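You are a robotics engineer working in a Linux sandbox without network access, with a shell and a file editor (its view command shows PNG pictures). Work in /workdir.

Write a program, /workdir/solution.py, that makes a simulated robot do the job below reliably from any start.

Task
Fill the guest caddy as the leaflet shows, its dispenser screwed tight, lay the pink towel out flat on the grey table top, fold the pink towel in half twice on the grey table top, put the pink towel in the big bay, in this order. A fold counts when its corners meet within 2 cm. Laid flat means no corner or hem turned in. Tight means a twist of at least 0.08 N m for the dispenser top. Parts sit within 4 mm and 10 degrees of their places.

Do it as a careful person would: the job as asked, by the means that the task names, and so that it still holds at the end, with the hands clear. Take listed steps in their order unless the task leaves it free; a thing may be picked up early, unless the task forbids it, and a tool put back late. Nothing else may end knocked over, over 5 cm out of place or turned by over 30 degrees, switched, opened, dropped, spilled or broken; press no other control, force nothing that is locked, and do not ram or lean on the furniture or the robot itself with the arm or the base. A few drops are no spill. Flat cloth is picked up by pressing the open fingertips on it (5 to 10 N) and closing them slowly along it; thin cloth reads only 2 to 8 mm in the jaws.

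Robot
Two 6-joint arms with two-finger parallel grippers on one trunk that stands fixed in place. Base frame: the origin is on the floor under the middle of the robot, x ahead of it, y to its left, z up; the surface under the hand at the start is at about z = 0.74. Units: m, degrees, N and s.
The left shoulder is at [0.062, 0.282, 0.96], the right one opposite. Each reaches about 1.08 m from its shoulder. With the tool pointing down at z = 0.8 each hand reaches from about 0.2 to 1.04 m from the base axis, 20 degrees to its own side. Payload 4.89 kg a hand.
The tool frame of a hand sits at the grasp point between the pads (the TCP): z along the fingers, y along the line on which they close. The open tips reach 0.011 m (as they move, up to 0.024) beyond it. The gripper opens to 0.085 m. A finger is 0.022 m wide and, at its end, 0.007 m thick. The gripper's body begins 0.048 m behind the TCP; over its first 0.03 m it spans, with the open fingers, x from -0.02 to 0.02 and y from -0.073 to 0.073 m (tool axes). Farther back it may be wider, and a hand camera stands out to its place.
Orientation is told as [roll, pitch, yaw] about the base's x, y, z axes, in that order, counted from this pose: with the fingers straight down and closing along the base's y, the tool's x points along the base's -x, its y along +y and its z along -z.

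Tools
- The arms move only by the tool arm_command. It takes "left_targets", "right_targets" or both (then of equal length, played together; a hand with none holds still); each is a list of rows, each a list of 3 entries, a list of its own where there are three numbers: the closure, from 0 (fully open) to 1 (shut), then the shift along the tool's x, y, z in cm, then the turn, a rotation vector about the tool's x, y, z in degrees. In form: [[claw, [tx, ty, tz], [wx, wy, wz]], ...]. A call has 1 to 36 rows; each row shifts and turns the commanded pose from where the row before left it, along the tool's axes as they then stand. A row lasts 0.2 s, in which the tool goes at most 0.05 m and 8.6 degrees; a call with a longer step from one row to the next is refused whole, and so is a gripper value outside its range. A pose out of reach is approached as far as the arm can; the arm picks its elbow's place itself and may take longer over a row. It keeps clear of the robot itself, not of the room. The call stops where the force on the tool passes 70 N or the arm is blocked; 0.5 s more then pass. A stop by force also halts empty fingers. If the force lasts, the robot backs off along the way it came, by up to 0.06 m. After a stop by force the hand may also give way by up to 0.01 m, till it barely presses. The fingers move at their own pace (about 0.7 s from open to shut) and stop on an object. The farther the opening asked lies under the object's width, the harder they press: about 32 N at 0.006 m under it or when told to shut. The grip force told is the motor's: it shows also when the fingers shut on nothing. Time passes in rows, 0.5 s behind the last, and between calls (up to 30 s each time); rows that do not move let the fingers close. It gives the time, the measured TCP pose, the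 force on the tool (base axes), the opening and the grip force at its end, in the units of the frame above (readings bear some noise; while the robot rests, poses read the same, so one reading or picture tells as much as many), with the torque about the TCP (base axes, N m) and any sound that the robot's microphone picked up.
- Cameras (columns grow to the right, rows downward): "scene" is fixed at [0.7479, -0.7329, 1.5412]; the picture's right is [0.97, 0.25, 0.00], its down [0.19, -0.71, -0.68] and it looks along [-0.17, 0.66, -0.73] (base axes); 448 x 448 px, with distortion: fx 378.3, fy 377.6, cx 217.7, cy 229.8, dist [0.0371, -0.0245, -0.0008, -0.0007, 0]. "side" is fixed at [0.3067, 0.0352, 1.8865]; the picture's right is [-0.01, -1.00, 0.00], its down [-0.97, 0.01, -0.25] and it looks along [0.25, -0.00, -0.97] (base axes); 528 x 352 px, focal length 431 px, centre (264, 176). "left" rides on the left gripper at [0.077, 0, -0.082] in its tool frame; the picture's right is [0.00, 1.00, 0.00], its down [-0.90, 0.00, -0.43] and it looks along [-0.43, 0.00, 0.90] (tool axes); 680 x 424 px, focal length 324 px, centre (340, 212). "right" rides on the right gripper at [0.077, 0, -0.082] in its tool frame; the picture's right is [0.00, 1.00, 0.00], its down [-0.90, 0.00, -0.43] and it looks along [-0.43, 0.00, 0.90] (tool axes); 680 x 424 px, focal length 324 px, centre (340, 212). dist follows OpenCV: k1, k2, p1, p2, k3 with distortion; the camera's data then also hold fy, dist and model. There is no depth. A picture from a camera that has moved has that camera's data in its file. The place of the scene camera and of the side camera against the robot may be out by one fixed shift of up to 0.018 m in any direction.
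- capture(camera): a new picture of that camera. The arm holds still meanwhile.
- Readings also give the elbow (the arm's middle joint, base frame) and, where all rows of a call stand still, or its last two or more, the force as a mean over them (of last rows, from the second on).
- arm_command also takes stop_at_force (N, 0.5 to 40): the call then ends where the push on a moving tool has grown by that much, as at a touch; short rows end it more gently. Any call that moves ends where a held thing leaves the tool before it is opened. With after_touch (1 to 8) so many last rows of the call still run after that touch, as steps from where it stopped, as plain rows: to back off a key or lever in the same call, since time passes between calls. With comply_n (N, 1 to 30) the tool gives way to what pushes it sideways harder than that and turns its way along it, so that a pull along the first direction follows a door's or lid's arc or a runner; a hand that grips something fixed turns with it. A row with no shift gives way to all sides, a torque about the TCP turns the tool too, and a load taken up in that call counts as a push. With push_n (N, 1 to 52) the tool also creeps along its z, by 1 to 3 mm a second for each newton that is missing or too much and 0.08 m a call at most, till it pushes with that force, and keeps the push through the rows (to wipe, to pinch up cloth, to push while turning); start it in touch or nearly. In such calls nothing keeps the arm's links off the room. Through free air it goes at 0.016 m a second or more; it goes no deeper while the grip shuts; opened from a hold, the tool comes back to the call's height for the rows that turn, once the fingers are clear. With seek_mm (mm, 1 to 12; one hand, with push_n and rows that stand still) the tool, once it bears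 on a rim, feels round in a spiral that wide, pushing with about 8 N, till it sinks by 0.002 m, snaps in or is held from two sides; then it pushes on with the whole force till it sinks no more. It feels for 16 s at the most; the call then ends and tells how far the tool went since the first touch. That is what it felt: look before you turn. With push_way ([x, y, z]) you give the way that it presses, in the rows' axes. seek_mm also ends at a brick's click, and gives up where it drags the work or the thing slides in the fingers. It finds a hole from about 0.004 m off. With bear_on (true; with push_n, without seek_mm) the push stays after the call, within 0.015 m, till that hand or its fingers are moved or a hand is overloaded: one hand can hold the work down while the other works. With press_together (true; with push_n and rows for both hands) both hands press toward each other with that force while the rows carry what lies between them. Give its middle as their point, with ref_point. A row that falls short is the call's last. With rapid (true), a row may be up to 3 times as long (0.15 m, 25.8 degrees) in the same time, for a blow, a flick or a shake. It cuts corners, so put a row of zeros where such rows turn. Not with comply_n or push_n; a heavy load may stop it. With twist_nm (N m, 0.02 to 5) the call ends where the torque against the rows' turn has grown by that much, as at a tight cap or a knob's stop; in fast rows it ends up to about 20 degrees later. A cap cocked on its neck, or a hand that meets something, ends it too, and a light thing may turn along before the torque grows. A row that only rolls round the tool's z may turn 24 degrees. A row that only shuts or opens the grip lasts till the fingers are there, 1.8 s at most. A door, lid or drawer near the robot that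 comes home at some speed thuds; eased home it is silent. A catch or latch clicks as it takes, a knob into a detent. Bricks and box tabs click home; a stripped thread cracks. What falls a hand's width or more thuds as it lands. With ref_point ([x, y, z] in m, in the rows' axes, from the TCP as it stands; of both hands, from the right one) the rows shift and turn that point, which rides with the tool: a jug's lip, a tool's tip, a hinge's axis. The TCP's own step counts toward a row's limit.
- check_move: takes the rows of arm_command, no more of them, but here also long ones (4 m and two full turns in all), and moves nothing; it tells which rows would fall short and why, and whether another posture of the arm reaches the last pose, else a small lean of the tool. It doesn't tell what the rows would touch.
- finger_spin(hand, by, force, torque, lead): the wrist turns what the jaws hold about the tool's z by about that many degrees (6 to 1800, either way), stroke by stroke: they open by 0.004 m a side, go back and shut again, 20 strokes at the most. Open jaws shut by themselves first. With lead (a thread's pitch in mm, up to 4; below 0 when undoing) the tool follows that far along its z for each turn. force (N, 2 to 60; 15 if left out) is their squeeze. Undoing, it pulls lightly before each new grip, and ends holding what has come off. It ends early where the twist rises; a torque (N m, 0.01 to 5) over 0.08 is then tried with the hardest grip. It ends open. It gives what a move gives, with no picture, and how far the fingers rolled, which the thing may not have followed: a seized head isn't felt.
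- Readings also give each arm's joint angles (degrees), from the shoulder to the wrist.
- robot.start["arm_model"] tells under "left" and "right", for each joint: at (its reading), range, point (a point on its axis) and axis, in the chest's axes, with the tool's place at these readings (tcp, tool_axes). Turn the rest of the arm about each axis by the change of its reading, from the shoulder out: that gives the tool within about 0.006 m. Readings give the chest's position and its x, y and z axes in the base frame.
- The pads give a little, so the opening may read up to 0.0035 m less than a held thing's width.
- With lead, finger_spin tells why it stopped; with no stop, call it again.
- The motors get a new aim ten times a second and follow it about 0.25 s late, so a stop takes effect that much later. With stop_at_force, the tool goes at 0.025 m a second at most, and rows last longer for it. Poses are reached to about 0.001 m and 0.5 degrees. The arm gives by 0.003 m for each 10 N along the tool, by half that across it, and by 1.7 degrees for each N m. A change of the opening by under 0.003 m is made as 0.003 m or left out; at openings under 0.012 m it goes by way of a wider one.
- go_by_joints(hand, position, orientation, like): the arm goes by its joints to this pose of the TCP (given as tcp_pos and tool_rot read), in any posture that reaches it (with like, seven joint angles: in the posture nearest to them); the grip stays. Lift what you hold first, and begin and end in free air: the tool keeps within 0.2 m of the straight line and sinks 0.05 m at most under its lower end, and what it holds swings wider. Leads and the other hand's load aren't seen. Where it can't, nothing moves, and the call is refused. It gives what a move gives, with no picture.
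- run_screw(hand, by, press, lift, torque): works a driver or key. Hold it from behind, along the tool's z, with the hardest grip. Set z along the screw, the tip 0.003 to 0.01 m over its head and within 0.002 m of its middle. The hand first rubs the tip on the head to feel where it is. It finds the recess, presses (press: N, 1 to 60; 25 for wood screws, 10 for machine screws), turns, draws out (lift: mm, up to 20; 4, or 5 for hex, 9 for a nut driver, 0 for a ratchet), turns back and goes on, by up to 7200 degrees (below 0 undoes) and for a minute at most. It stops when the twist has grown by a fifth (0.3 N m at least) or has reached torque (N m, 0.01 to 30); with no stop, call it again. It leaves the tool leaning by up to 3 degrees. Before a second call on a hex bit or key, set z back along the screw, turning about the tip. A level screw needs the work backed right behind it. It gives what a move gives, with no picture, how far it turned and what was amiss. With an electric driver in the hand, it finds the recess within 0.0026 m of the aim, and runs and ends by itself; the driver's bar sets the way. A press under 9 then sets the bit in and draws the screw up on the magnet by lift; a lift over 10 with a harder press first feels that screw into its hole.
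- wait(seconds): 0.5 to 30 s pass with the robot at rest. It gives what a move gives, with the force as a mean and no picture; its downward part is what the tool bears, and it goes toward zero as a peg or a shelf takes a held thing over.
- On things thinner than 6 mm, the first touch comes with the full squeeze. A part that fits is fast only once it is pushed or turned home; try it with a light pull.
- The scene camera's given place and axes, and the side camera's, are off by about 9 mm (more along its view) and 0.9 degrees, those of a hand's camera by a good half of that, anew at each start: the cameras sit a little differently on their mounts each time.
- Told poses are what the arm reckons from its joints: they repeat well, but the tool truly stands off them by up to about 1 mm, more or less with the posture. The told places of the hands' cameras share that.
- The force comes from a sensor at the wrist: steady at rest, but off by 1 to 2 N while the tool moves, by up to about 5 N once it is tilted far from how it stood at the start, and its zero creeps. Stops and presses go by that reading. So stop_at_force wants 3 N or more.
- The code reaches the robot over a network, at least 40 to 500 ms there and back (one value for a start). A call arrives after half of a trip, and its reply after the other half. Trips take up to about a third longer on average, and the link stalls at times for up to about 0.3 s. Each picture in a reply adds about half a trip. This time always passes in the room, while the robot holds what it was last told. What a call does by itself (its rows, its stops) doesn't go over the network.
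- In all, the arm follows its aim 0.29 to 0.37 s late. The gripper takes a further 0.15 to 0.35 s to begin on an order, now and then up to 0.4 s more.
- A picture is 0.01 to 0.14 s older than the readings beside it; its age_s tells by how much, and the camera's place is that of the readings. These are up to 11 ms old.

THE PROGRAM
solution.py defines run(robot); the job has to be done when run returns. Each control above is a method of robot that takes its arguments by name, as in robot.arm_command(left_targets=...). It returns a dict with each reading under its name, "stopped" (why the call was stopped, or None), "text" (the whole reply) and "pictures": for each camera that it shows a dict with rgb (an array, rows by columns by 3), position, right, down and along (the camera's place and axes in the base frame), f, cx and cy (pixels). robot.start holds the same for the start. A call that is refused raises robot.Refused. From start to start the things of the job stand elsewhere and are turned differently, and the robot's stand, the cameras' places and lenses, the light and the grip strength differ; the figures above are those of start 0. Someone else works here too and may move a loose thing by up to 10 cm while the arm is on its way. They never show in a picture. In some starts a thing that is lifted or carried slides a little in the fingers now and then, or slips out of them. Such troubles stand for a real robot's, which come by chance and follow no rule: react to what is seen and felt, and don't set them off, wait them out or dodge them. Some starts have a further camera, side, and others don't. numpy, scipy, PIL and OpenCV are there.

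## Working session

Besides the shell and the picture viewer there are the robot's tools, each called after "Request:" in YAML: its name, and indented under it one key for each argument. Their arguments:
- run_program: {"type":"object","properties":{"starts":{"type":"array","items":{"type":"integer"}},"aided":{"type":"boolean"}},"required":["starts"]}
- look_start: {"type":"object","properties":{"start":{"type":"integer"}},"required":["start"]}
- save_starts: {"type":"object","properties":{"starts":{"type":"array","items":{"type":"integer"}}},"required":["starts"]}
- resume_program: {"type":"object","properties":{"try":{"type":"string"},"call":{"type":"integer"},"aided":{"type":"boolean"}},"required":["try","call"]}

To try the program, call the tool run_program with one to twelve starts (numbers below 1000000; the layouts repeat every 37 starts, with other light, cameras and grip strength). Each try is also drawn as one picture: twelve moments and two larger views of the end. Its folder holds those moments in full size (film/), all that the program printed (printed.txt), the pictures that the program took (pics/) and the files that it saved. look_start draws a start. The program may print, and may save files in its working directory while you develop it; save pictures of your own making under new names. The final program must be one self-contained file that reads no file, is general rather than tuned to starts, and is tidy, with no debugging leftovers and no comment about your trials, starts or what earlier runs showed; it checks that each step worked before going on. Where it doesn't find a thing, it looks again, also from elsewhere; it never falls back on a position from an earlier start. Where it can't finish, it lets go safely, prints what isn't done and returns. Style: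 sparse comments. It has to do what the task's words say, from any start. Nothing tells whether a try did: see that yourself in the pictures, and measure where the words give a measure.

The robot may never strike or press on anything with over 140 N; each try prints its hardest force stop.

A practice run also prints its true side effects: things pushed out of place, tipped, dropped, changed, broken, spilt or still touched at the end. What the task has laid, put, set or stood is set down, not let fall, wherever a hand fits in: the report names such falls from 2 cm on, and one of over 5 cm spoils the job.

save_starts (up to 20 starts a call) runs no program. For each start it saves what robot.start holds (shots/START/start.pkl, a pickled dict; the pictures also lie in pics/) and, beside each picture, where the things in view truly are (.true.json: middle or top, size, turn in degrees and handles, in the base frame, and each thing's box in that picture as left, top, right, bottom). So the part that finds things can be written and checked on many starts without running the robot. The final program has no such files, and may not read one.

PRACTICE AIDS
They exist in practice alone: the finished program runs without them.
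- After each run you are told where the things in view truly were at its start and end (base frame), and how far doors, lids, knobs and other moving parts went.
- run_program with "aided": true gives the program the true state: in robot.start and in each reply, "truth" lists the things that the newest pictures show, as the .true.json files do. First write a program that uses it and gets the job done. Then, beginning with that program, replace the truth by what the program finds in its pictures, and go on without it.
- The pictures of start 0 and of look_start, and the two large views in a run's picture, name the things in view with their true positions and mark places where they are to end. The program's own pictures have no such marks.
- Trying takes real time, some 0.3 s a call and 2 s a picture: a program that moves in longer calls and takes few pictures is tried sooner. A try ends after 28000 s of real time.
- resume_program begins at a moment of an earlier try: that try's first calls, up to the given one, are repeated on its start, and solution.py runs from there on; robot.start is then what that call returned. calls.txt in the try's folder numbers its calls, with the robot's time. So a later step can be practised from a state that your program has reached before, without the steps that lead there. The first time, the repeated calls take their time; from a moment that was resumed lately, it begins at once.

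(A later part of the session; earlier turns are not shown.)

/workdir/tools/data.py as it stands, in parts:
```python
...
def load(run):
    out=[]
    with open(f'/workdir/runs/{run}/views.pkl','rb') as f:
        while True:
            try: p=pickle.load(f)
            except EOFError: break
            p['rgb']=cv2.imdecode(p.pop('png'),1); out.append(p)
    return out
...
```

```bash
cd /workdir; cat src/f_job.py src/g_fill.py
```

```text
ORDER = ('bottle', 'pump', 'jar', 'lid', 'holder', 'soap')
SURE = {'bottle': 0.42, 'pump': 0.4, 'jar': 0.55, 'lid': 0.42, 'holder': 0.5, 'soap': 0.55}
FLAT = (1e-5, 1e-3, 1e-3)


def aimed(target, R, distance):
    """The tool pose with these axes whose camera looks at the target."""
    return Pose(target - R @ CAMERA(0, 0, distance), R)


class Job:
    """Looking and moving, for all the steps."""

    def __init__(self, robot):
        self.robot, self.body, self.room = robot, Body(robot), Room()
        self.hands = self.left, self.right = self.body.left, self.body.right
        keep_start(robot)  #D

    def look(self, hand):
        reply = self.robot.capture(camera=hand.side)
        keep(self, hand, reply)  #D
        return View(reply['pictures'][hand.side], hand.mount, hand.pose, hand.gap)

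    def other(self, hand):
        return self.left if hand is self.right else self.right

    def rest(self, hand):
        """Where a hand waits while the other one works."""
        y = self.room.caddy.p[1] + (0.22 if hand is self.left else -0.72)
        return Pose([max(self.room.caddy.p[0] - 0.03, 0.45), y, 1.02], tool())

    def route(self, hand, goal, claw=None):
        """Way points up, across and down to a pose, as low as is safe."""
        cloud, skip = gripper_cloud(max(hand.gap, 0.0852 * (1 - (hand.claw if claw is None else claw)))), None
        if hand.held:
            skip, grip = hand.held
            cloud = np.vstack([cloud, grip(SHAPES[skip].points[::2])])
        steps = hand.sweep(hand.pose, goal, np.linspace(0, 1, 13))
        far = norm((goal.p - hand.p)[:2]) > 0.12
        for level in np.arange(min(hand.p[2], goal.p[2]), 1.2, 0.015):
            way = [Pose(at(q.p, max(q.p[2], level)), q.R) for q in steps]
            if all(self.room.clearance(q(cloud), skip) > 0.014 and (not far or q(cloud)[:, 2].min() > TABLE + 0.07) for q in way[1:-1]):
                break
        return [(q.p, q.R, claw) for q in (way[0], way[4], way[8], way[12], goal)]

    def move(self, hand, goal, claw=None):
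        """Take a hand to a pose while the other one makes way, or after it has."""
        other = self.other(hand)
        goals = {other: (self.rest(other), 0.0)} if norm(other.p - self.rest(other).p) > 0.02 else {}
        goals[hand] = (goal, claw)
        try:
            stop = self.body.play({h: self.route(h, *g) for h, g in goals.items()})
        except Failed:
            stop = FELL_SHORT
        if stop == FELL_SHORT:
            stop = [self.body.play({h: self.route(h, *g)}) for h, g in goals.items()][-1]
        if stop:
            raise Failed(f'the arm stopped on its way ({stop})')

    def views(self, hand, target, distance=0.24, yaws=(0,)):
        """Pictures of a place, from those of these sides that the hand can reach."""
        views = []
        for yaw in yaws:
            for pitch, more in ((10, 0), (22, 0), (-8, 0), (25, 0.08), (38, 0.08), (-22, 0.05)):
                pose = aimed(target, tool(yaw, pitch), distance + more)
                if hand.reaches(pose) and self.room.clearance(pose(gripper_cloud(0.085))) > 0.02:
                    self.move(hand, pose, None if hand.held else 0.0)
                    views.append(self.look(hand))
                    break
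        return views

    def survey(self):
        """Find the caddy, the board and the leaflet, and fit each camera's mount on the first two."""
        room, hands = self.room, (self.left, self.right)
        views = {h: [] for h in hands}
        for x in (0.5, 0.62, 0.42):
            self.body.play({h: [(at(h.p, 1.1),), (vec(x, y, 1.14), tool(0, 18), 0.0)] for h, y in zip(hands, (0.25, -0.35))})
            for h in hands:
                views[h].append(self.look(h))
            room.caddy = find_slab(views[self.left], CADDY, (0.15, -0.1), (0.9, 0.6))
            room.board = find_slab(views[self.right], BOARD, (0.15, -0.8), (0.9, -0.05))
            if room.caddy and room.board:
                break
        else:
            raise Failed('the caddy or the board is not to be seen')
        for yaw, ahead in ((65, 0.03), (0, 0.12), (-65, 0.03)):
            R = tool(yaw, 14)
            self.body.play({h: [(q.p, q.R)] for h, q in ((self.left, aimed(room.caddy(ahead, 0, 0) + heading(yaw) * 0.02, R, 0.42)),
                                                         (self.right, aimed(room.board(ahead, 0, 0), R, 0.42)))})
            for h in hands:
                views[h].append(self.look(h))
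        room.caddy, room.board = (fit(shape, pose, views[h], (20, 12, 6, 4, 3, 2, 2), (0.01, 0.01) + FLAT + (3,), mount=h.mount)
                                  for h, shape, pose in zip(hands, (CADDY, BOARD), (room.caddy, room.board)))
        middle = (room.caddy.p + room.board.p)[:2] / 2
        for h in hands:
            h.mount['known'], h.table_y = True, middle[1] + 0.035
            for v in views[h]:
                v.update()
        room.leaflet = find_leaflet([views[h][k] for h in hands for k in (0, -2)], middle + (0.15, -0.1), middle + (0.35, 0.17))
        room.map_cloth(views[self.right] + views[self.left][:1])
        log('survey', room.caddy.p, room.caddy.yaw, support(CADDY, room.caddy, views[self.left]), room.board.p, support(BOARD, room.board, views[self.right]), room.leaflet and room.leaflet.p, [(h.mount['fix'].p * 1000).round(1).tolist() for h in hands])  #D
        return views[self.right]

    def search(self, name, views, around, radius):
        """Find a part anywhere within the radius; returns whether it was found."""
        room, shape = self.room, SHAPES[name]
        cells = lattice(around[:2] - radius, around[:2] + radius, 0.004)
        heat = cv2.GaussianBlur(colour_map(views, shape.colour, cells, TABLE + (0.05 if name == 'jar' else 0.025)), (0, 0), 2.5 if name == 'pump' else 4)
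        places = np.dstack([cells, np.zeros_like(heat)])
        heat[places[..., 0] < min(room.caddy.p[0], room.board.p[0]) - 0.21] = 0
        if room.leaflet:
            behind = room.leaflet.inverse()(places)
            heat[(behind[..., 0] > -0.01) & (np.abs(behind[..., 1]) < 0.22)] = 0
        taken = [p(0, 0, MIDDLE[n]) for n, p in room.parts.items() if n != name and SEATS.get(name, [''])[0] != n]
        for p in taken:
            heat[np.linalg.norm(cells - p[:2], axis=2) < 0.028] = 0
        spots = []
        if name in ('lid', 'pump') and norm((around - room.caddy.p)[:2]) < 0.25:
            heat[(np.abs(room.caddy.inverse()(places)[..., :2]) < 0.16).all(axis=2)] = 0
            spots = [room.caddy(x, y, 0)[:2] for x in np.linspace(-0.096, 0.096, 5) for y in np.linspace(-0.106, 0.102, 5)]
        found = []
        for spot in spots + peaks(heat, cells, 0.045, 0.08, 4 if name == 'soap' else 7):
            near = best_views(views, at(spot, TABLE + 0.02), 3)
            found += [(score, pose, near) for score, pose in guesses(name, spot, near)]
        fits = [(fit(shape, pose, near, (7, 5, 3, 2), (0.01, 0.01, 0.005, 8, 8, 10)), near)
                for _, pose, near in sorted(found, key=lambda f: -f[0])[:5]]
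        if name == 'pump' and spots:
            near = best_views(views, room.goal(name).p, 3)
            fits.append((fit_standing(room.goal(name), near, ()), near))
        best = (SURE[name], None)
        for pose, near in fits:
            score = support(shape, pose, near)
            if score > best[0] and all(norm((pose(0, 0, MIDDLE[name]) - p)[:2]) > 0.025 for p in taken):
                best = (score, pose)
        if best[1]:
            room.parts[name] = best[1]
        log('search', name, best[0], best[1] and err(name, best[1]))  #D
        return best[1] is not None

    def refit(self, name, views, loose=(0.005, 0.005, 0.003, 4, 4, 6), share=0.7):
        """Check a part's known pose against new pictures; returns whether the last one bears it out."""
        room, shape, old = self.room, SHAPES[name], self.room.parts[name]
        others = room.near(name, old(0, 0, MIDDLE[name]))
        if name == 'pump':
            pose = (fit_leaning if old.tilt > 60 else fit_standing)(old, views, others)
        else:
            pose = fit(shape, old, views, (8, 5, 3, 2), loose, others)
        if room.in_bay(name):
            resting = fit_resting(name, pose, views, TABLE + FLOOR, others)
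            pose = resting if support(shape, resting, views, others) + 0.08 > support(shape, pose, views, others) else pose
        score = support(shape, pose, views[-1:], others)
        log('refit', name, len(views), score, err(name, pose))  #D
        if score < share * SURE[name]:
            return False
        room.parts[name] = pose
        return True

    def find_caddy(self, hand):
        """Look for the caddy anew; what is in it has gone along with it."""
        room, old = self.room, self.room.caddy
        views = self.views(hand, old(0, -0.05 * (hand is self.right), 0), 0.42, (0, 50))
        rough = find_slab(views, CADDY, old.p[:2] - 0.36, old.p[:2] + 0.36) if views else None
        if not rough:
            raise Failed('the caddy is not to be seen')
        room.caddy = fit(CADDY, rough, views, (20, 12, 6, 4, 3, 2), (0.01, 0.01) + FLAT + (3,))
        log('find caddy', (room.caddy.p - old.p) * 1000, room.caddy.yaw, support(CADDY, room.caddy, views), err('caddy', room.caddy))  #D
        for name, pose in room.parts.items():
            if (np.abs(old.inverse()(pose.p)[:2]) < 0.14).all() and not (hand.held and hand.held[0] == name):
                room.parts[name] = room.caddy @ old.inverse() @ pose

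    def track_caddy(self, hand, view):
        """Follow small shifts of the caddy; returns False if it had to be looked for."""
        room = self.room
        others = [(SHAPES[n], p) for n, p in room.parts.items() if norm(p.p - room.caddy.p) < 0.25]
        loose = (0.003, 0.003) + FLAT + (1,) if hand is self.left else (0.004, 0.004, 0.003, 0.7, 0.7, 1)
        pose = fit(CADDY, room.caddy, [view], (8, 6, 4, 2), loose, others)
        edges, score = match_edges(CADDY, pose, view, 2, others), support(CADDY, pose, [view], others)
        log('caddy', (pose.p - room.caddy.p)[:2] * 1000, pose.yaw, score, edges and len(edges[0]), err('caddy', pose))  #D
        if edges and len(edges[0]) > 30 and score < 0.38:
            self.find_caddy(hand)
            return False
        if hand is self.left and score > 0.38:
            room.caddy = pose
        return True


COLLAR, PAST_SPOUT, THREAD = 0.0318, 0.076, 713


class Filling(Job):
    """Fitting the parts. The right hand brings each one to the caddy's bay, the left one takes it on from there."""

    def find_parts(self, views):
        for name in ('lid', 'soap', 'jar', 'holder', 'bottle', 'pump'):
            self.search(name, views, self.room.board.p, 0.34)

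    def install(self, name):
        self.tried, self.staged, self.turned, doubts = [], False, 0, 0
        for _ in range(12):
            try:
                if doubts > 1:
                    doubts = 0
                    self.find_caddy(self.left)
                hand, views = self.sight(name)
                if not self.is_seated(name):
                    self.advance(hand, name, views)
                elif name != 'pump' or self.screw():
                    pose = self.room.parts[name]
                    self.room.parts[name] = Pose(at(pose.p, self.room.goal(name).p[2]), rz(pose.yaw))
                    return
            except Failed as trouble:
                print(f'{name}: {trouble}')
                log('FAILED', name, trouble)  #D
                doubts += 1
                self.back_off()
        raise Failed(f'the {name} could not be fitted')

    def is_seated(self, name):
        pose, goal, slack = self.room.parts[name], self.room.goal(name), 2 if name == 'pump' else 1
        turn = abs(wrap(pose.yaw - goal.yaw, SAME_AFTER[name])) if SAME_AFTER[name] >= 90 else 0
        if norm(pose.p - goal.p) < 0.03: log('seated?', name, (pose.p - goal.p) * 1000, pose.tilt, turn, TRUTH.get(NAMES[name]))  #D
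        return (norm((pose.p - goal.p)[:2]) < 0.0035 * slack and pose.tilt < 6 * slack and turn < 8
                and -0.0045 < pose.p[2] - goal.p[2] < (0.003 if name == 'lid' else 0.0045 * slack))

    def hand_for(self, name):
        return self.left if self.room.parts[name].p[1] > self.room.caddy.p[1] - 0.14 else self.right

    def sight(self, name):
        """Look at a part from close by, and farther afield if it is not there; returns the hand for it and its pictures."""
        room, staged = self.room, self.staged
        self.staged = False
        if staged and name != 'pump':
            return self.left, []
        for k in range(3):
            if name in room.parts:
                hand, spot = self.hand_for(name), room.parts[name](0, 0, MIDDLE[name])
                views = self.views(hand, spot, 0.23, (35, -35) if name == 'pump' and hand is self.right else (0,))
                if views and hand is self.left and not self.track_caddy(hand, views[0]):
                    continue
                loose = (0.003, 0.003, 0.002, 3, 3, 6) if norm(room.parts[name].p - room.goal(name).p) < 0.012 else (0.005, 0.005, 0.003, 4, 4, 6)
                if views and self.refit(name, views, loose):
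                    return hand, views
                views += self.views(hand, at(spot, TABLE), 0.38, (40, -40))
                if self.search(name, views, spot, 0.2):
                    if hand is self.hand_for(name):
                        return hand, best_views(views, room.parts[name].p, 2)
                    continue
            for hand, middle in ((self.right, room.board(0.05, 0.05, 0)), (self.left, room.caddy(0.05, -0.05, 0))):
                views = [v for yaw in (70, 0, -70) for v in self.views(hand, middle + (0.1 + 0.03 * k) * heading(yaw + 20 * k), 0.4, (yaw,))]
                if views and self.search(name, views, middle, 0.45):
                    break
        raise Failed('it is not to be seen')

    def advance(self, hand, name, views):
        """Bring a part one carry nearer to its place."""
        room, pose = self.room, self.room.parts[name]
        stage, home = room.caddy(0, BAY_Y - 0.015, FLOOR), room.goal(name)
        turns, goals = [rz(a) for a in range(0, 360, SAME_AFTER[name])], []
        if hand is self.left and (name == 'pump' or pose.tilt < 30):
            goals += [(Pose(home.p, home.R @ R), 0) for R in turns]
        elif name != 'pump':
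            goals += [(Pose(stage, room.caddy.R @ R), 0) for R in turns]
        if pose.tilt > 30 and (hand is self.right or not room.in_bay(name)):
            for spin in (12, 168) if name == 'pump' else range(0, 360, 90):
                R = room.caddy.R @ rot([-103 if name == 'pump' else -90, 0, 0]) @ rz(spin)
                p = room.caddy(np.clip(0.47 - room.caddy.p[0], -0.03, 0.05), BAY_Y, FLOOR) - R[:, 2] * (0 if name == 'pump' else MIDDLE[name])
                goals.append((Pose(at(p, stage[2] - (SHAPES[name].points @ R[2]).min()), R), 3))
        grasp = self.pick(hand, name, goals, views)
        final = norm(grasp.goal.p - home.p) < 0.02
        self.put(hand, name, grasp, final)
        self.staged = not final

    def pick(self, hand, name, goals, views):
        room, shape = self.room, SHAPES[name]
        for _ in range(3):
            grasp = plan_grasp(room, hand, self.rest(self.other(hand)).p, name, goals, self.tried)
            if not grasp:
                raise Failed('no way to take it')
            start = room.parts[name] @ grasp.hold
            log('plan', name, hand.side, grasp.cost, 'w', grasp.width, grasp.opening, 'yaw', round(yaw_of(start.R)), 'lean', round(angle(start.R[:, 2], -UP)), 'goal tilt', round(grasp.goal.tilt))  #D
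            back = tip_reach(grasp.opening) - grasp.hold.inverse()(shape.points)[:, 2].min() + 0.025
            self.tried.append(grasp)
            self.move(hand, start + -min(back, 0.09) * start.R[:, 2], claw_for(grasp.opening))
            self.tried.pop()
            views = views[-2:] + [self.look(hand)]
            if not self.refit(name, views, share=0.55 if name == 'pump' else 0.7):
                raise Failed('it is no longer there')
            if norm((room.parts[name] @ grasp.hold).p - start.p) < 0.006:
                break
        start = room.parts[name] @ grasp.hold
        z = start.R[:, 2]
        self.body.go(hand, (start.p - z * ((start.p - hand.p) @ z - 0.005), start.R), (start.p,), step=0.005, stop_at_force=6)
        show(self.body, 'down', hand, start.p)  #D
        if (start.p - hand.p) @ z > 0.005:
            self.tried.append(grasp)
            raise Failed('the fingers did not get down to it')
        self.body.go(hand, (None, None, 1.0))
        show(self.body, 'shut', hand)  #D
        if abs(hand.gap - grasp.width) > 0.005:
            self.tried.append(grasp)
            self.body.go(hand, (None, None, claw_for(grasp.opening)))
            raise Failed('the grip missed')
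        grip = hand.pose.inverse() @ room.parts[name]
        hand.held = (name, grip + (0, (grasp.hold.inverse().p - grip.p)[1], 0))
        self.origin, self.width = hand.pose, grasp.width
        return grasp

    def feel_grip(self, hand):
        name, grip = hand.held
        if hand.gap < min(0.004, self.width / 2):
            pose, hand.held = hand.pose @ grip, None
            self.room.parts[name] = Pose(at(pose.p, min(pose.p[2], TABLE + 0.02)), pose.R)
            raise Failed('it slipped from the fingers')
        if abs(hand.gap - self.width) > 0.007:
            raise Failed('it has shifted in the fingers')

    def bring(self, hand, pose):
        """Carry what is held to a pose, feeling whether it stays in the jaws."""
        self.feel_grip(hand)
        try:
            self.move(hand, pose)
        except Failed:
            self.feel_grip(hand)
            self.move(hand, pose)
        self.feel_grip(hand)

    def lower(self, hand, end, aside=0):
        """Go down toward a pose, at first aside of it, till what is held touches; returns how far above it the hand is then."""
        top = hand.p[2] - end.p[2]
        heights = np.r_[np.arange(top, 0.008, -0.0048), np.arange(min(top, 0.006), -0.005, -0.002)]
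        self.body.go(hand, *[(end.p + h * UP + aside * ramp(h, 0.015, 0.05), end.R) for h in heights], stop_at_force=4)
        show(self.body, 'lower', hand, end.p)  #D
        return hand.p[2] - end.p[2]

    def seat(self, hand, name, end):
        """Lower a part into its place, feeling about if it lands on a rim; returns whether it went in."""
        high, across = self.lower(hand, end), unit(at(hand.R[:, 1], 0))
        if name == 'pump':
            for turn in (90, -90, 0, 180):
                if high > 0.05:
                    self.body.go(hand, (hand.p + 0.006 * UP,))
                    high = self.lower(hand, end, 0.005 * rz(turn) @ across)
            if 0.0035 < high < 0.012:
                self.body.go(hand, (None,), push_n=8, seek_mm=3, push_way=(hand.R.T @ -UP).tolist())
                show(self.body, 'seek', hand, end.p)  #D
            return hand.p[2] - end.p[2] < 0.01
        home = 0.0025 if name == 'lid' else 0.004
        for offset in np.vstack([ring(0.0012, n=5), ring(0.0024, n=7)]):
            if home < high < 0.024:
                self.body.go(hand, (hand.p + 0.003 * UP,))
                high = self.lower(hand, end + offset)
        return high <= home

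    def let_go(self, hand):
        name, grip = hand.held
        self.room.parts[name], hand.held = hand.pose @ grip, None
        self.body.go(hand, (None, None, claw_for(max(hand.gap + 0.01, 0.02))), (None,), (hand.p - 0.05 * hand.R[:, 2],), step=0.025)

    def put(self, hand, name, grasp, final):
        room = self.room
        place = (room.goal(name) if final else room.caddy).inverse() @ grasp.goal
        depth = {'pump': 0.068, 'lid': 0.008, 'soap': 0.02}.get(name, 0.01) if final else 0.003

        def end():
            return (room.goal(name) if final else room.caddy) @ place @ hand.held[1].inverse()

        self.body.go(hand, (hand.p + 0.025 * UP,), step=0.02)
        show(self.body, 'lifted', hand)  #D
        for k in range(3):
            self.bring(hand, end() + (depth + 0.025) * UP)
            view = self.look(hand)
            room.parts[name] = fit_held(name, hand.pose @ hand.held[1], view)
            q = room.parts[name]; log('in hand', name, support(SHAPES[name], q, [view]), (hand.pose.inverse()(q(0, 0, MIDDLE[name])) - hand.held[1](0, 0, MIDDLE[name])) * 1000, rotvec(hand.R.T @ q.R @ hand.held[1].R.T).round(1), err(name, q))  #D
            hand.held = (name, hand.pose.inverse() @ room.parts[name])
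            if not self.track_caddy(hand, view):
                continue
            if not final or name not in SEATS or self.refit(SEATS[name][0], [view], (0.002, 0.002, 0.0003, 0.3, 0.3, 2), 0.5) or name != 'pump' or k:
                break
            self.find_caddy(hand)
        else:
            raise Failed('the caddy does not stay in its place')
        if not final:
            self.lower(hand, end())
        elif not self.seat(hand, name, end()):
            self.tried.append(grasp)
            raise Failed('it does not go into its place')
        self.let_go(hand)
        if final and name == 'pump':
            room.parts[name] = Pose(room.goal(name).p, rz(room.parts[name].yaw))

    def back_off(self):
        """Set down what is held where it came from, and draw the hands back."""
        for hand in self.hands:
            if hand.held:
                try:
                    self.body.go(hand, (hand.p + (0.075 if hand.held[0] == 'pump' else 0.03) * UP,), step=0.02)
                    self.move(hand, self.origin + 0.04 * UP)
                    self.lower(hand, self.origin)
                except Failed:
                    self.lower(hand, Pose(at(hand.p, TABLE + 0.03), hand.R))
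                self.let_go(hand)
            if hand.p[2] < 0.9:
                self.body.go(hand, (hand.p - 0.05 * hand.R[:, 2],), (at(hand.p - 0.05 * hand.R[:, 2], 0.95),))

    def screw(self):
        """Turn the pump by its collar, gripped square to the spout; returns whether it is tight.

        The thread takes hold wherever it starts, so the loose pump is first turned back till it points the way it is to end.
        """
        hand, room = self.left, self.room
        grip = at(room.parts['bottle'].p, TABLE + FLOOR + 0.088 + tip_reach(COLLAR))
        spout, wrist, tight = room.parts['pump'].yaw, None, False
        back = 0 if self.turned else (room.caddy.yaw + 180 + THREAD - spout + 3) % 360 - 3
        for _ in range(12):
            way = 1 if back > 3 else -1
            stroke = 140 + (way * (hand.swing(grip) - spout) + 20) % 180
            first = hand.swing(grip) + way * (160 - stroke)
            if wrist is None:
                self.move(hand, Pose(grip + 0.05 * UP, tool(first)), claw_for(PAST_SPOUT))
                if self.body.go(hand, (grip,), step=0.005, stop_at_force=6):
                    raise Failed('the fingers met something on the way down')
            elif abs(wrist - first) > 90:
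                self.body.go(hand, (None, None, claw_for(PAST_SPOUT)))
                self.body.roll(hand, wrist - first, 23)
            self.body.go(hand, (grip,), (None, None, 1.0))
            show(self.body, 'regrip', hand, grip)  #D
            if abs(hand.gap - COLLAR) > 0.004:
                break
            before = hand.q[5]
            rate = 10 if way > 0 or self.turned + stroke < 480 else max(5, stroke / 36)
            stop = self.body.roll(hand, -min(stroke, back) if way > 0 else stroke, rate, push_n=4, twist_nm=0.13)
            done = abs(hand.q[5] - before)
            spout, wrist, back = spout + way * done, first + way * done, back - done
            self.turned += done * (way < 0)
            show(self.body, 'twist', hand, grip); log('   ', self.turned, back, spout, hand.torque, hand.q[5])  #D
            if stop: peek(self); log('   ', TRUTH.get(NAMES['pump']), TRUTH.get(NAMES['bottle']), TRUTH.get(NAMES['caddy']))  #D
            if stop and way > 0:
                back = 0
            elif stop:
                tight = self.turned > 400
                if not tight:
                    self.body.roll(hand, -min(90, done + 1), 10)
                    spout, self.turned = spout + min(90, done + 1), self.turned + 150
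                break
        room.parts['pump'] = Pose(room.parts['pump'].p, rz(spout))
        self.body.go(hand, (None, None, claw_for(0.06)), (None,), (hand.p + 0.06 * UP,), step=0.03)
        if tight:
            self.sight('pump')
        return tight and self.is_seated('pump')
```

```bash
cd /workdir; ls -d runs/034*; for s in 9 28; do echo "== $s"; grep -n "pair\|FAILED\|SHORT\|zone" runs/034_start$s/log.txt | cut -c1-330 | tail -8; done; for d in runs/034_start*; do echo $d; grep -A1 "twist" $d/log.txt | grep -v "twist\|^--" | cut -c1-60 | awk '{printf "%s|%s|%s  ", $2,$3,$4}'; echo; done
```

```text
runs/034_start1
runs/034_start12
runs/034_start13
runs/034_start17
runs/034_start2
runs/034_start27
runs/034_start28
runs/034_start3
runs/034_start33
runs/034_start34
runs/034_start6
runs/034_start9
== 9
274: 553 SHORT [array([0.   , 0.14 , 0.148]), array([-0.   ,  0.129,  0.143])] time_s: 556.6
297: 557 FAILED the towel was lost or caught (it fell short)
298: 557 SHORT [array([ 0.03 ,  0.338, -0.045])] time_s: 561.8
319: 557 SHORT [array([ 0.03 ,  0.338, -0.044])] time_s: 562.7
340: 557 SHORT [array([ 0.03 ,  0.338, -0.044])] time_s: 563.6
361: 557 SHORT [array([ 0.03 ,  0.338, -0.045])] time_s: 564.7
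382: 557 SHORT [array([ 0.03 ,  0.338, -0.045])] time_s: 565.6
403: 557 SHORT [array([ 0.03 ,  0.338, -0.045])] time_s: 566.5
== 28
289: 568 SHORT [array([0.   , 0.139, 0.147]), array([-0.001,  0.129,  0.143])] time_s: 571.4
312: 571 FAILED the towel was lost or caught (it fell short)
313: 571 SHORT [array([ 0.038,  0.289, -0.036])] time_s: 576.5
334: 571 SHORT [array([ 0.038,  0.288, -0.036])] time_s: 577.4
355: 571 SHORT [array([ 0.038,  0.288, -0.036])] time_s: 578.4
376: 571 SHORT [array([ 0.038,  0.288, -0.036])] time_s: 579.6
397: 571 SHORT [array([ 0.038,  0.288, -0.036])] time_s: 580.5
418: 571 SHORT [array([ 0.038,  0.288, -0.036])] time_s: 581.5
runs/034_start1
0.000|74.076|98.959  252.900|-252.900|-153.941  433.200|-433.200|-334.241  613.400|-613.400|-514.441  709.700|-709.700|-610.741  
runs/034_start12
0.000|0.260|171.661  151.200|-150.940|20.461  330.900|-330.640|-159.239  510.900|-510.640|-339.239  691.300|-691.040|-519.639  862.000|-861.740|-690.339  
runs/034_start13
0.000|62.584|110.155  264.900|-264.900|-154.745  444.200|-444.200|-334.045  624.200|-624.200|-514.045  707.800|-707.800|-597.645  
runs/034_start17
0.000|76.380|97.088  250.100|-250.100|-153.012  430.000|-430.000|-332.912  610.100|-610.100|-513.012  711.300|-711.300|-614.212  
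runs/034_start2
0.000|73.818|99.156  253.900|-253.900|-154.744  434.000|-434.000|-334.844  613.500|-613.500|-514.344  713.300|-713.300|-614.144  
runs/034_start27
0.000|73.384|99.006  250.000|-250.000|-150.994  429.800|-429.800|-330.794  609.700|-609.700|-510.694  706.900|-706.900|-607.894  
runs/034_start28
0.000|31.342|141.895  303.400|-303.400|-161.505  482.700|-482.700|-340.805  663.100|-663.100|-521.205  711.000|-711.000|-569.105  
runs/034_start3
0.000|57.193|115.586  275.800|-275.800|-160.214  455.500|-455.500|-339.914  634.900|-634.900|-519.314  709.600|-709.600|-594.014  
runs/034_start33
0.000|74.044|99.083  256.800|-256.800|-157.717  437.000|-437.000|-337.917  616.800|-616.800|-517.717  710.400|-710.400|-611.317  
runs/034_start34
0.000|0.052|173.037  142.000|-141.948|31.037  321.800|-321.748|-148.763  502.000|-501.948|-328.963  682.200|-682.148|-509.163  848.300|-848.248|-675.263  
runs/034_start6
0.000|54.707|118.485  275.700|-275.700|-157.215  455.400|-455.400|-336.915  635.200|-635.200|-516.715  706.800|-706.800|-588.315  
runs/034_start9
0.000|-0.192|173.138  159.600|-159.792|13.538  339.500|-339.692|-166.362  519.900|-520.092|-346.762  699.600|-699.792|-526.462  870.900|-871.092|-697.762  
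```

```bash
cd /workdir; cat src/d_models.py; for s in 1 12; do echo == $s; grep -n "plan pump\|twist\|regrip\|seated? pump" -A1 runs/034_start$s/log.txt | grep -v "^--\|pic" | cut -c1-260 | head -24; done; python - <<'E'
import json
j=json.load(open('start0/pics/000_side.json')); print(j.keys())
E
ls start0/pics; ls shots | head -3; cat shots/0/pics/*side.true.json | head -60
```

```text
# Models stand on z = 0 with their long side along x. The pump's z = 0 is its collar's lower edge, x its spout.
WELL_Y, FLOOR = 0.0967, 0.006
WELL_X = {'bottle': 0.0944, 'jar': 0.0141, 'holder': -0.0769}
BAY_Y = -0.0442


def block(hx, hy, low, high, r=0.0, bevel=0.0, y=0.0):
    levels = [(low, bevel), (low + 0.3 * bevel, 0.3 * bevel), (low + bevel, 0),
              (high - bevel, 0), (high - 0.3 * bevel, 0.3 * bevel), (high, bevel)]
    return [frame(hx - d, hy - d, z, r and max(r - d, 0.0005), y=y) for z, d in (levels if bevel else levels[::5])]


def rod(radius, low, high, x=0.0, y=0.0, n=28):
    return [ring(radius, z, x, y, n) for z in (low, high)]


CADDY = Shape('wood', [block(0.13, 0.0958, 0, 0.0293, y=-0.0442), block(0.13, 0.046, 0, 0.0153, y=0.094)],
              [(frame(0.1235, 0.0893, 0.0293, y=-0.0442), 0),
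               (frame(0.0265, 0.0265, 0.0153, x=WELL_X['bottle'], y=WELL_Y), 0),
               (ring(0.0285, 0.0153, WELL_X['jar'], WELL_Y), 0),
               (frame(0.0435, 0.0295, 0.0153, x=WELL_X['holder'], y=WELL_Y), 0)], 0.008)
WALLS = Shape('wood', [block(0.13, 0.046, 0, 0.0153, y=0.094), block(0.13, 0.14, 0, FLOOR)]
              + [block(0.13, 0.0035, 0, 0.0293, y=y) for y in (-0.1365, 0.0481)]
              + [[p + (x, 0, 0) for p in block(0.0035, 0.0958, 0, 0.0293, y=-0.0442)] for x in (-0.1265, 0.1265)])
EASEL = Shape('metal', [[np.array([(x, y, z) for y in (-0.21, 0.21) for x, z in ((0, 0), (0.153, 0.265), (0.2, 0))])]])
BOARD = Shape('board', [block(0.16, 0.085, 0, 0.0085)], spacing=0.006)
POST = Shape('board', [rod(0.011, 0, 0.085, 0.1, 0.045, 12)])
SPOUT = Shape('metal', [[p @ rot([0, 90, 0]).T + [0, 0, 0.0377] for p in rod(0.0031, 0.009, 0.032, n=10)]], spacing=0.0015)
SHAPES = {
    'bottle': Shape('green', [block(0.025, 0.025, 0, 0.0797, 0.005, 0.005), rod(0.0119, 0.078, 0.091)],
                    [(ring(0.0119, 0.091), -1), (ring(0.0085, 0.091), 1)], trust=0.7),
    'pump': Shape('metal', [rod(0.0159, 0, 0.0167, n=20), rod(0.0041, 0.016, 0.032, n=10), rod(0.0096, 0.0315, 0.0428, n=16),
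                            SPOUT.pieces, rod(0.0028, -0.0607, 0.001, n=10)], spacing=0.0025),
    'jar': Shape('green', [rod(0.027, 0, 0.06)], [(ring(0.027, 0.06), -1), (ring(0.0234, 0.06), 1)], trust=0.7),
    'lid': Shape('wood', [rod(0.0269, 0.0074, 0.0134), rod(0.0073, 0.0124, 0.029, n=16), rod(0.022, 0, 0.008)],
                 [(ring(0.025, 0.0134), 0), (ring(0.0058, 0.029), 0)]),
    'holder': Shape('green', [block(0.0418, 0.0278, 0, 0.022, 0.0074)], [(frame(0.0388, 0.0248, 0.022, 0.0045), 1)]),
    'soap': Shape('yellow', [block(0.0353, 0.0214, 0, 0.03, 0.006, 0.005)]),
}
# The ways a part may lie: its turn from upright, and the yaw after which it looks the same.
RESTS = {
    'bottle': [((0, 0, 0), 90), ((0, 90, 0), 360)],
    'pump': [((103, 0, 0), 360), ((-103, 0, 0), 360)],
    'jar': [((0, 0, 0), 1), ((0, 90, 0), 360)],
    'lid': [((0, 0, 0), 1)],
    'holder': [((0, 0, 0), 180)],
    'soap': [((0, 0, 0), 180), ((90, 0, 0), 180)],
}
== 1
64: 127 plan pump right 3.954 w 0.032 0.048 yaw -19 lean 0 goal tilt 103
77: 152 plan pump left 4.351 w 0.032 0.048 yaw 91 lean 48 goal tilt 0
91: 182 seated? pump [0.305,0.253,0.288] 1.892 0 {'name': 'dispenser top', 'centre': [0.589, 0.319, 0.823], 'size': [0.032, 0.048, 0.105], 'yaw': -179.0, 'tilt': 0, 'foot_top_z': [0.771, 0.876]}
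92: 192 regrip l off [-0.4 -0.2 -0.2] yaw -90 F [-0.8,-0.2,0.7] gap 31.6 
93: 193 twist l off [-0.5  0.2 -0.9] yaw -81 F [-0.9,0.0,0.4] gap 32.0 stopped in row 3 (left hand): the torque grew by the amount asked; the commanded pose is now the measured one
94- 193     0.000 74.076 98.959 [0.08,-0.02,0.02] -84.000
97: 199 regrip l off [ 0.  -0.1 -0.2] yaw 98 F [-0.9,-0.2,-0.1] gap 32.0 
98: 206 twist l off [ 0.  -0.3 -2.3] yaw -155 F [0.1,-0.6,2.8] gap 32.0 
99- 206     252.900 -252.900 -153.941 [0.02,-0.02,0.05] -157.800
100: 212 regrip l off [-0.4 -0.5 -0.4] yaw 25 F [-0.5,-0.3,0.0] gap 32.0 
101: 216 twist l off [ 0.6 -0.5 -2.4] yaw -155 F [-0.5,-1.3,5.0] gap 32.0 
102- 216     433.200 -433.200 -334.241 [0.11,0.01,0.02] -158.000
103: 223 regrip l off [ 0.4 -0.2  0.1] yaw 25 F [-0.2,-1.0,-0.3] gap 32.0 
104: 231 twist l off [ 0.  -0.1 -1.6] yaw -155 F [-1.0,-0.4,2.7] gap 32.0 
105- 231     613.400 -613.400 -514.441 [0.19,0.0,0.05] -158.100
106: 238 regrip l off [-0.1 -0.1 -0.1] yaw 25 F [-0.5,0.1,0.1] gap 32.0 
107: 244 twist l off [ 0.4 -0.3 -1. ] yaw -72 F [0.0,-0.4,0.1] gap 32.0 stopped in row 20 (left hand): the torque grew by the amount asked; the commanded pose is now the measured one
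108- 244     709.700 -709.700 -610.741 [0.06,-0.04,-0.05] -74.400
114: 250 seated? pump [-0.791,0.278,-0.388] 0.766 0 {'name': 'dispenser top', 'centre': [0.589, 0.319, 0.817], 'size': [0.032, 0.048, 0.105], 'yaw': -173.0, 'tilt': 0, 'foot_top_z': [0.765, 0.87]}
== 12
53: 103 plan pump right 5.223 w 0.032 0.048 yaw -74 lean 13 goal tilt 103
56: 107 plan pump right 4.974 w 0.032 0.048 yaw -71 lean 13 goal tilt 103
69: 132 plan pump left 6.598 w 0.032 0.048 yaw 86 lean 49 goal tilt 0
84: 179 seated? pump [1.732,2.541,0.267] 1.063 0 {'name': 'dispenser top', 'centre': [0.484, 0.366, 0.827], 'size': [0.032, 0.048, 0.105], 'yaw': -137.0, 'tilt': 9, 'foot_top_z': [0.771, 0.883]}
85: 187 regrip l off [-0.1  0.1 -0. ] yaw -45 F [-0.1,-0.5,0.5] gap 31.7 
86: 189 twist l off [-0.2 -0.7 -2.5] yaw -8 F [0.3,-0.4,1.3] gap 31.7 
87- 189     0.000 0.260 171.661 [-0.05,0.07,0.02] -18.400
88: 190 regrip l off [-0.3  0.8 -1. ] yaw -8 F [0.6,-0.6,0.2] gap 31.7 
89: 194 twist l off [ 0.8  0.9 -2.7] yaw -160 F [1.8,-1.7,5.0] gap 31.7 
90- 194     151.200 -150.940 20.461 [0.0,-0.17,0.04] -169.800
91: 201 regrip l off [ 0.4 -0.2 -0. ] yaw 21 F [-0.2,-0.2,0.1] gap 31.7 
92: 206 twist l off [ 0.6 -1.3 -2. ] yaw -159 F [3.0,-1.6,2.6] gap 31.7 
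93- 206     330.900 -330.640 -159.239 [-0.19,-0.13,0.05] -169.300
94: 213 regrip l off [ 0.4 -0.3  0.5] yaw 21 F [1.1,-0.5,-0.9] gap 31.7 
95: 221 twist l off [-0.  -0.7 -1.4] yaw -159 F [2.5,-2.1,3.2] gap 31.7 
96- 221     510.900 -510.640 -339.239 [-0.17,-0.14,0.03] -169.200
97: 228 regrip l off [ 0.7 -0.2 -0.4] yaw 21 F [-0.1,-0.2,1.0] gap 31.7 
98: 236 twist l off [-0.  -0.9 -1.9] yaw -159 F [-0.5,-1.3,4.0] gap 32.0 
99- 236     691.300 -691.040 -519.639 [-0.12,-0.14,0.03] -169.400
100: 242 regrip l off [ 0.3 -0.4  0.6] yaw 21 F [-0.2,0.0,0.2] gap 32.0 
101: 250 twist l off [ 0.1 -0.7 -1. ] yaw -150 F [0.8,-0.6,1.3] gap 32.0 stopped in row 35 (left hand): the torque grew by the amount asked; the commanded pose is now the measured one
102- 250     862.000 -861.740 -690.339 [-0.02,0.0,-0.12] -159.800
108: 258 seated? pump [0.518,0.614,-0.433] 0.662 0 {'name': 'dispenser top', 'centre': [0.496, 0.364, 0.817], 'size': [0.032, 0.048, 0.105], 'yaw': 121.0, 'tilt': 0, 'foot_top_z': [0.765, 0.87]}
dict_keys(['position', 'right', 'down', 'along', 'f', 'cx', 'cy', 'age_s'])
000_left.json
000_left.png
000_right.json
000_right.png
000_scene.json
000_scene.png
000_side.json
000_side.png
0
1
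10
{"time_s": 0.0, "things": [{"name": "square dispenser bottle", "centre": [0.683, -0.376, 0.785], "size": [0.05, 0.05, 0.091], "yaw": -3.0, "tilt": 0, "foot_top_z": [0.74, 0.831], "box": [400, 129, 428, 155]}, {"name": "round guest jar", "centre": [0.5, -0.495, 0.779], "size": [0.054, 0.054, 0.06], "yaw": 90.0, "tilt": 0, "foot_top_z": [0.749, 0.809], "box": [452, 196, 483, 221]}, {"name": "wooden jar lid", "centre": [0.505, -0.405, 0.763], "size": [0.054, 0.054, 0.029], "yaw": 90.0, "tilt": 0, "foot_top_z": [0.749, 0.778], "box": [418, 199, 440, 219]}, {"name": "oblong soap holder", "centre": [0.647, -0.462, 0.76], "size": [0.056, 0.084, 0.022], "yaw": 67.0, "tilt": 0, "foot_top_z": [0.749, 0.771], "box": [430, 142, 457, 174]}, {"name": "yellow guest soap", "centre": [0.636, -0.219, 0.755], "size": [0.043, 0.071, 0.03], "yaw": 144.0, "tilt": 0, "foot_top_z": [0.74, 0.77], "box": [340, 149, 370, 176]}, {"name": "dispenser top", "centre": [0.429, -0.339, 0.762], "size": [0.032, 0.048, 0.105], "yaw": -3.0, "tilt": 103, "foot_top_z": [0.731, 0.794], "box": [386, 220, 425, 252]}, {"name": "pink towel", "centre": [0.484, -0.15, 0.76], "corners": [[0.373, -0.176, 0.768], [0.505, -0.271, 0.745], [0.618, -0.049, 0.743], [0.443, -0.048, 0.743]], "top_z": 0.793, "own_corners": [[0.505, -0.271, 0.745], [0.561, -0.171, 0.749], [0.618, -0.049, 0.743], [0.467, -0.234, 0.793]], "lies_open": 0.3, "box": [287, 170, 376, 262]}, {"name": "grey table top", "top": [0.695, -0.1, 0.74], "size": [1.46, 0.78], "yaw": -90.0}, {"name": "big bay", "top": [0.495, 0.136, 0.746], "size": [0.176, 0.244], "yaw": -90.0}, {"name": "guest caddy", "centre": [0.495, 0.18, 0.755], "size": [0.28, 0.26, 0.03], "yaw": -90.0, "tilt": 0, "foot_top_z": [0.74, 0.77], "box": [150, 166, 260, 266]}, {"name": "guest set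 board", "centre": [0.495, -0.45, 0.782], "size": [0.17, 0.32, 0.085], "yaw": -90.0, "tilt": 0, "foot_top_z": [0.74, 0.825], "box": [406, 156, 485, 276]}, {"name": "caddy leaflet", "centre": [0.873, -0.052, 0.873], "size": [0.42, 0.193, 0.265], "yaw": -87.0, "tilt": 0, "foot_top_z": [0.74, 1.005], "box": [205, 6, 385, 120]}]}
```

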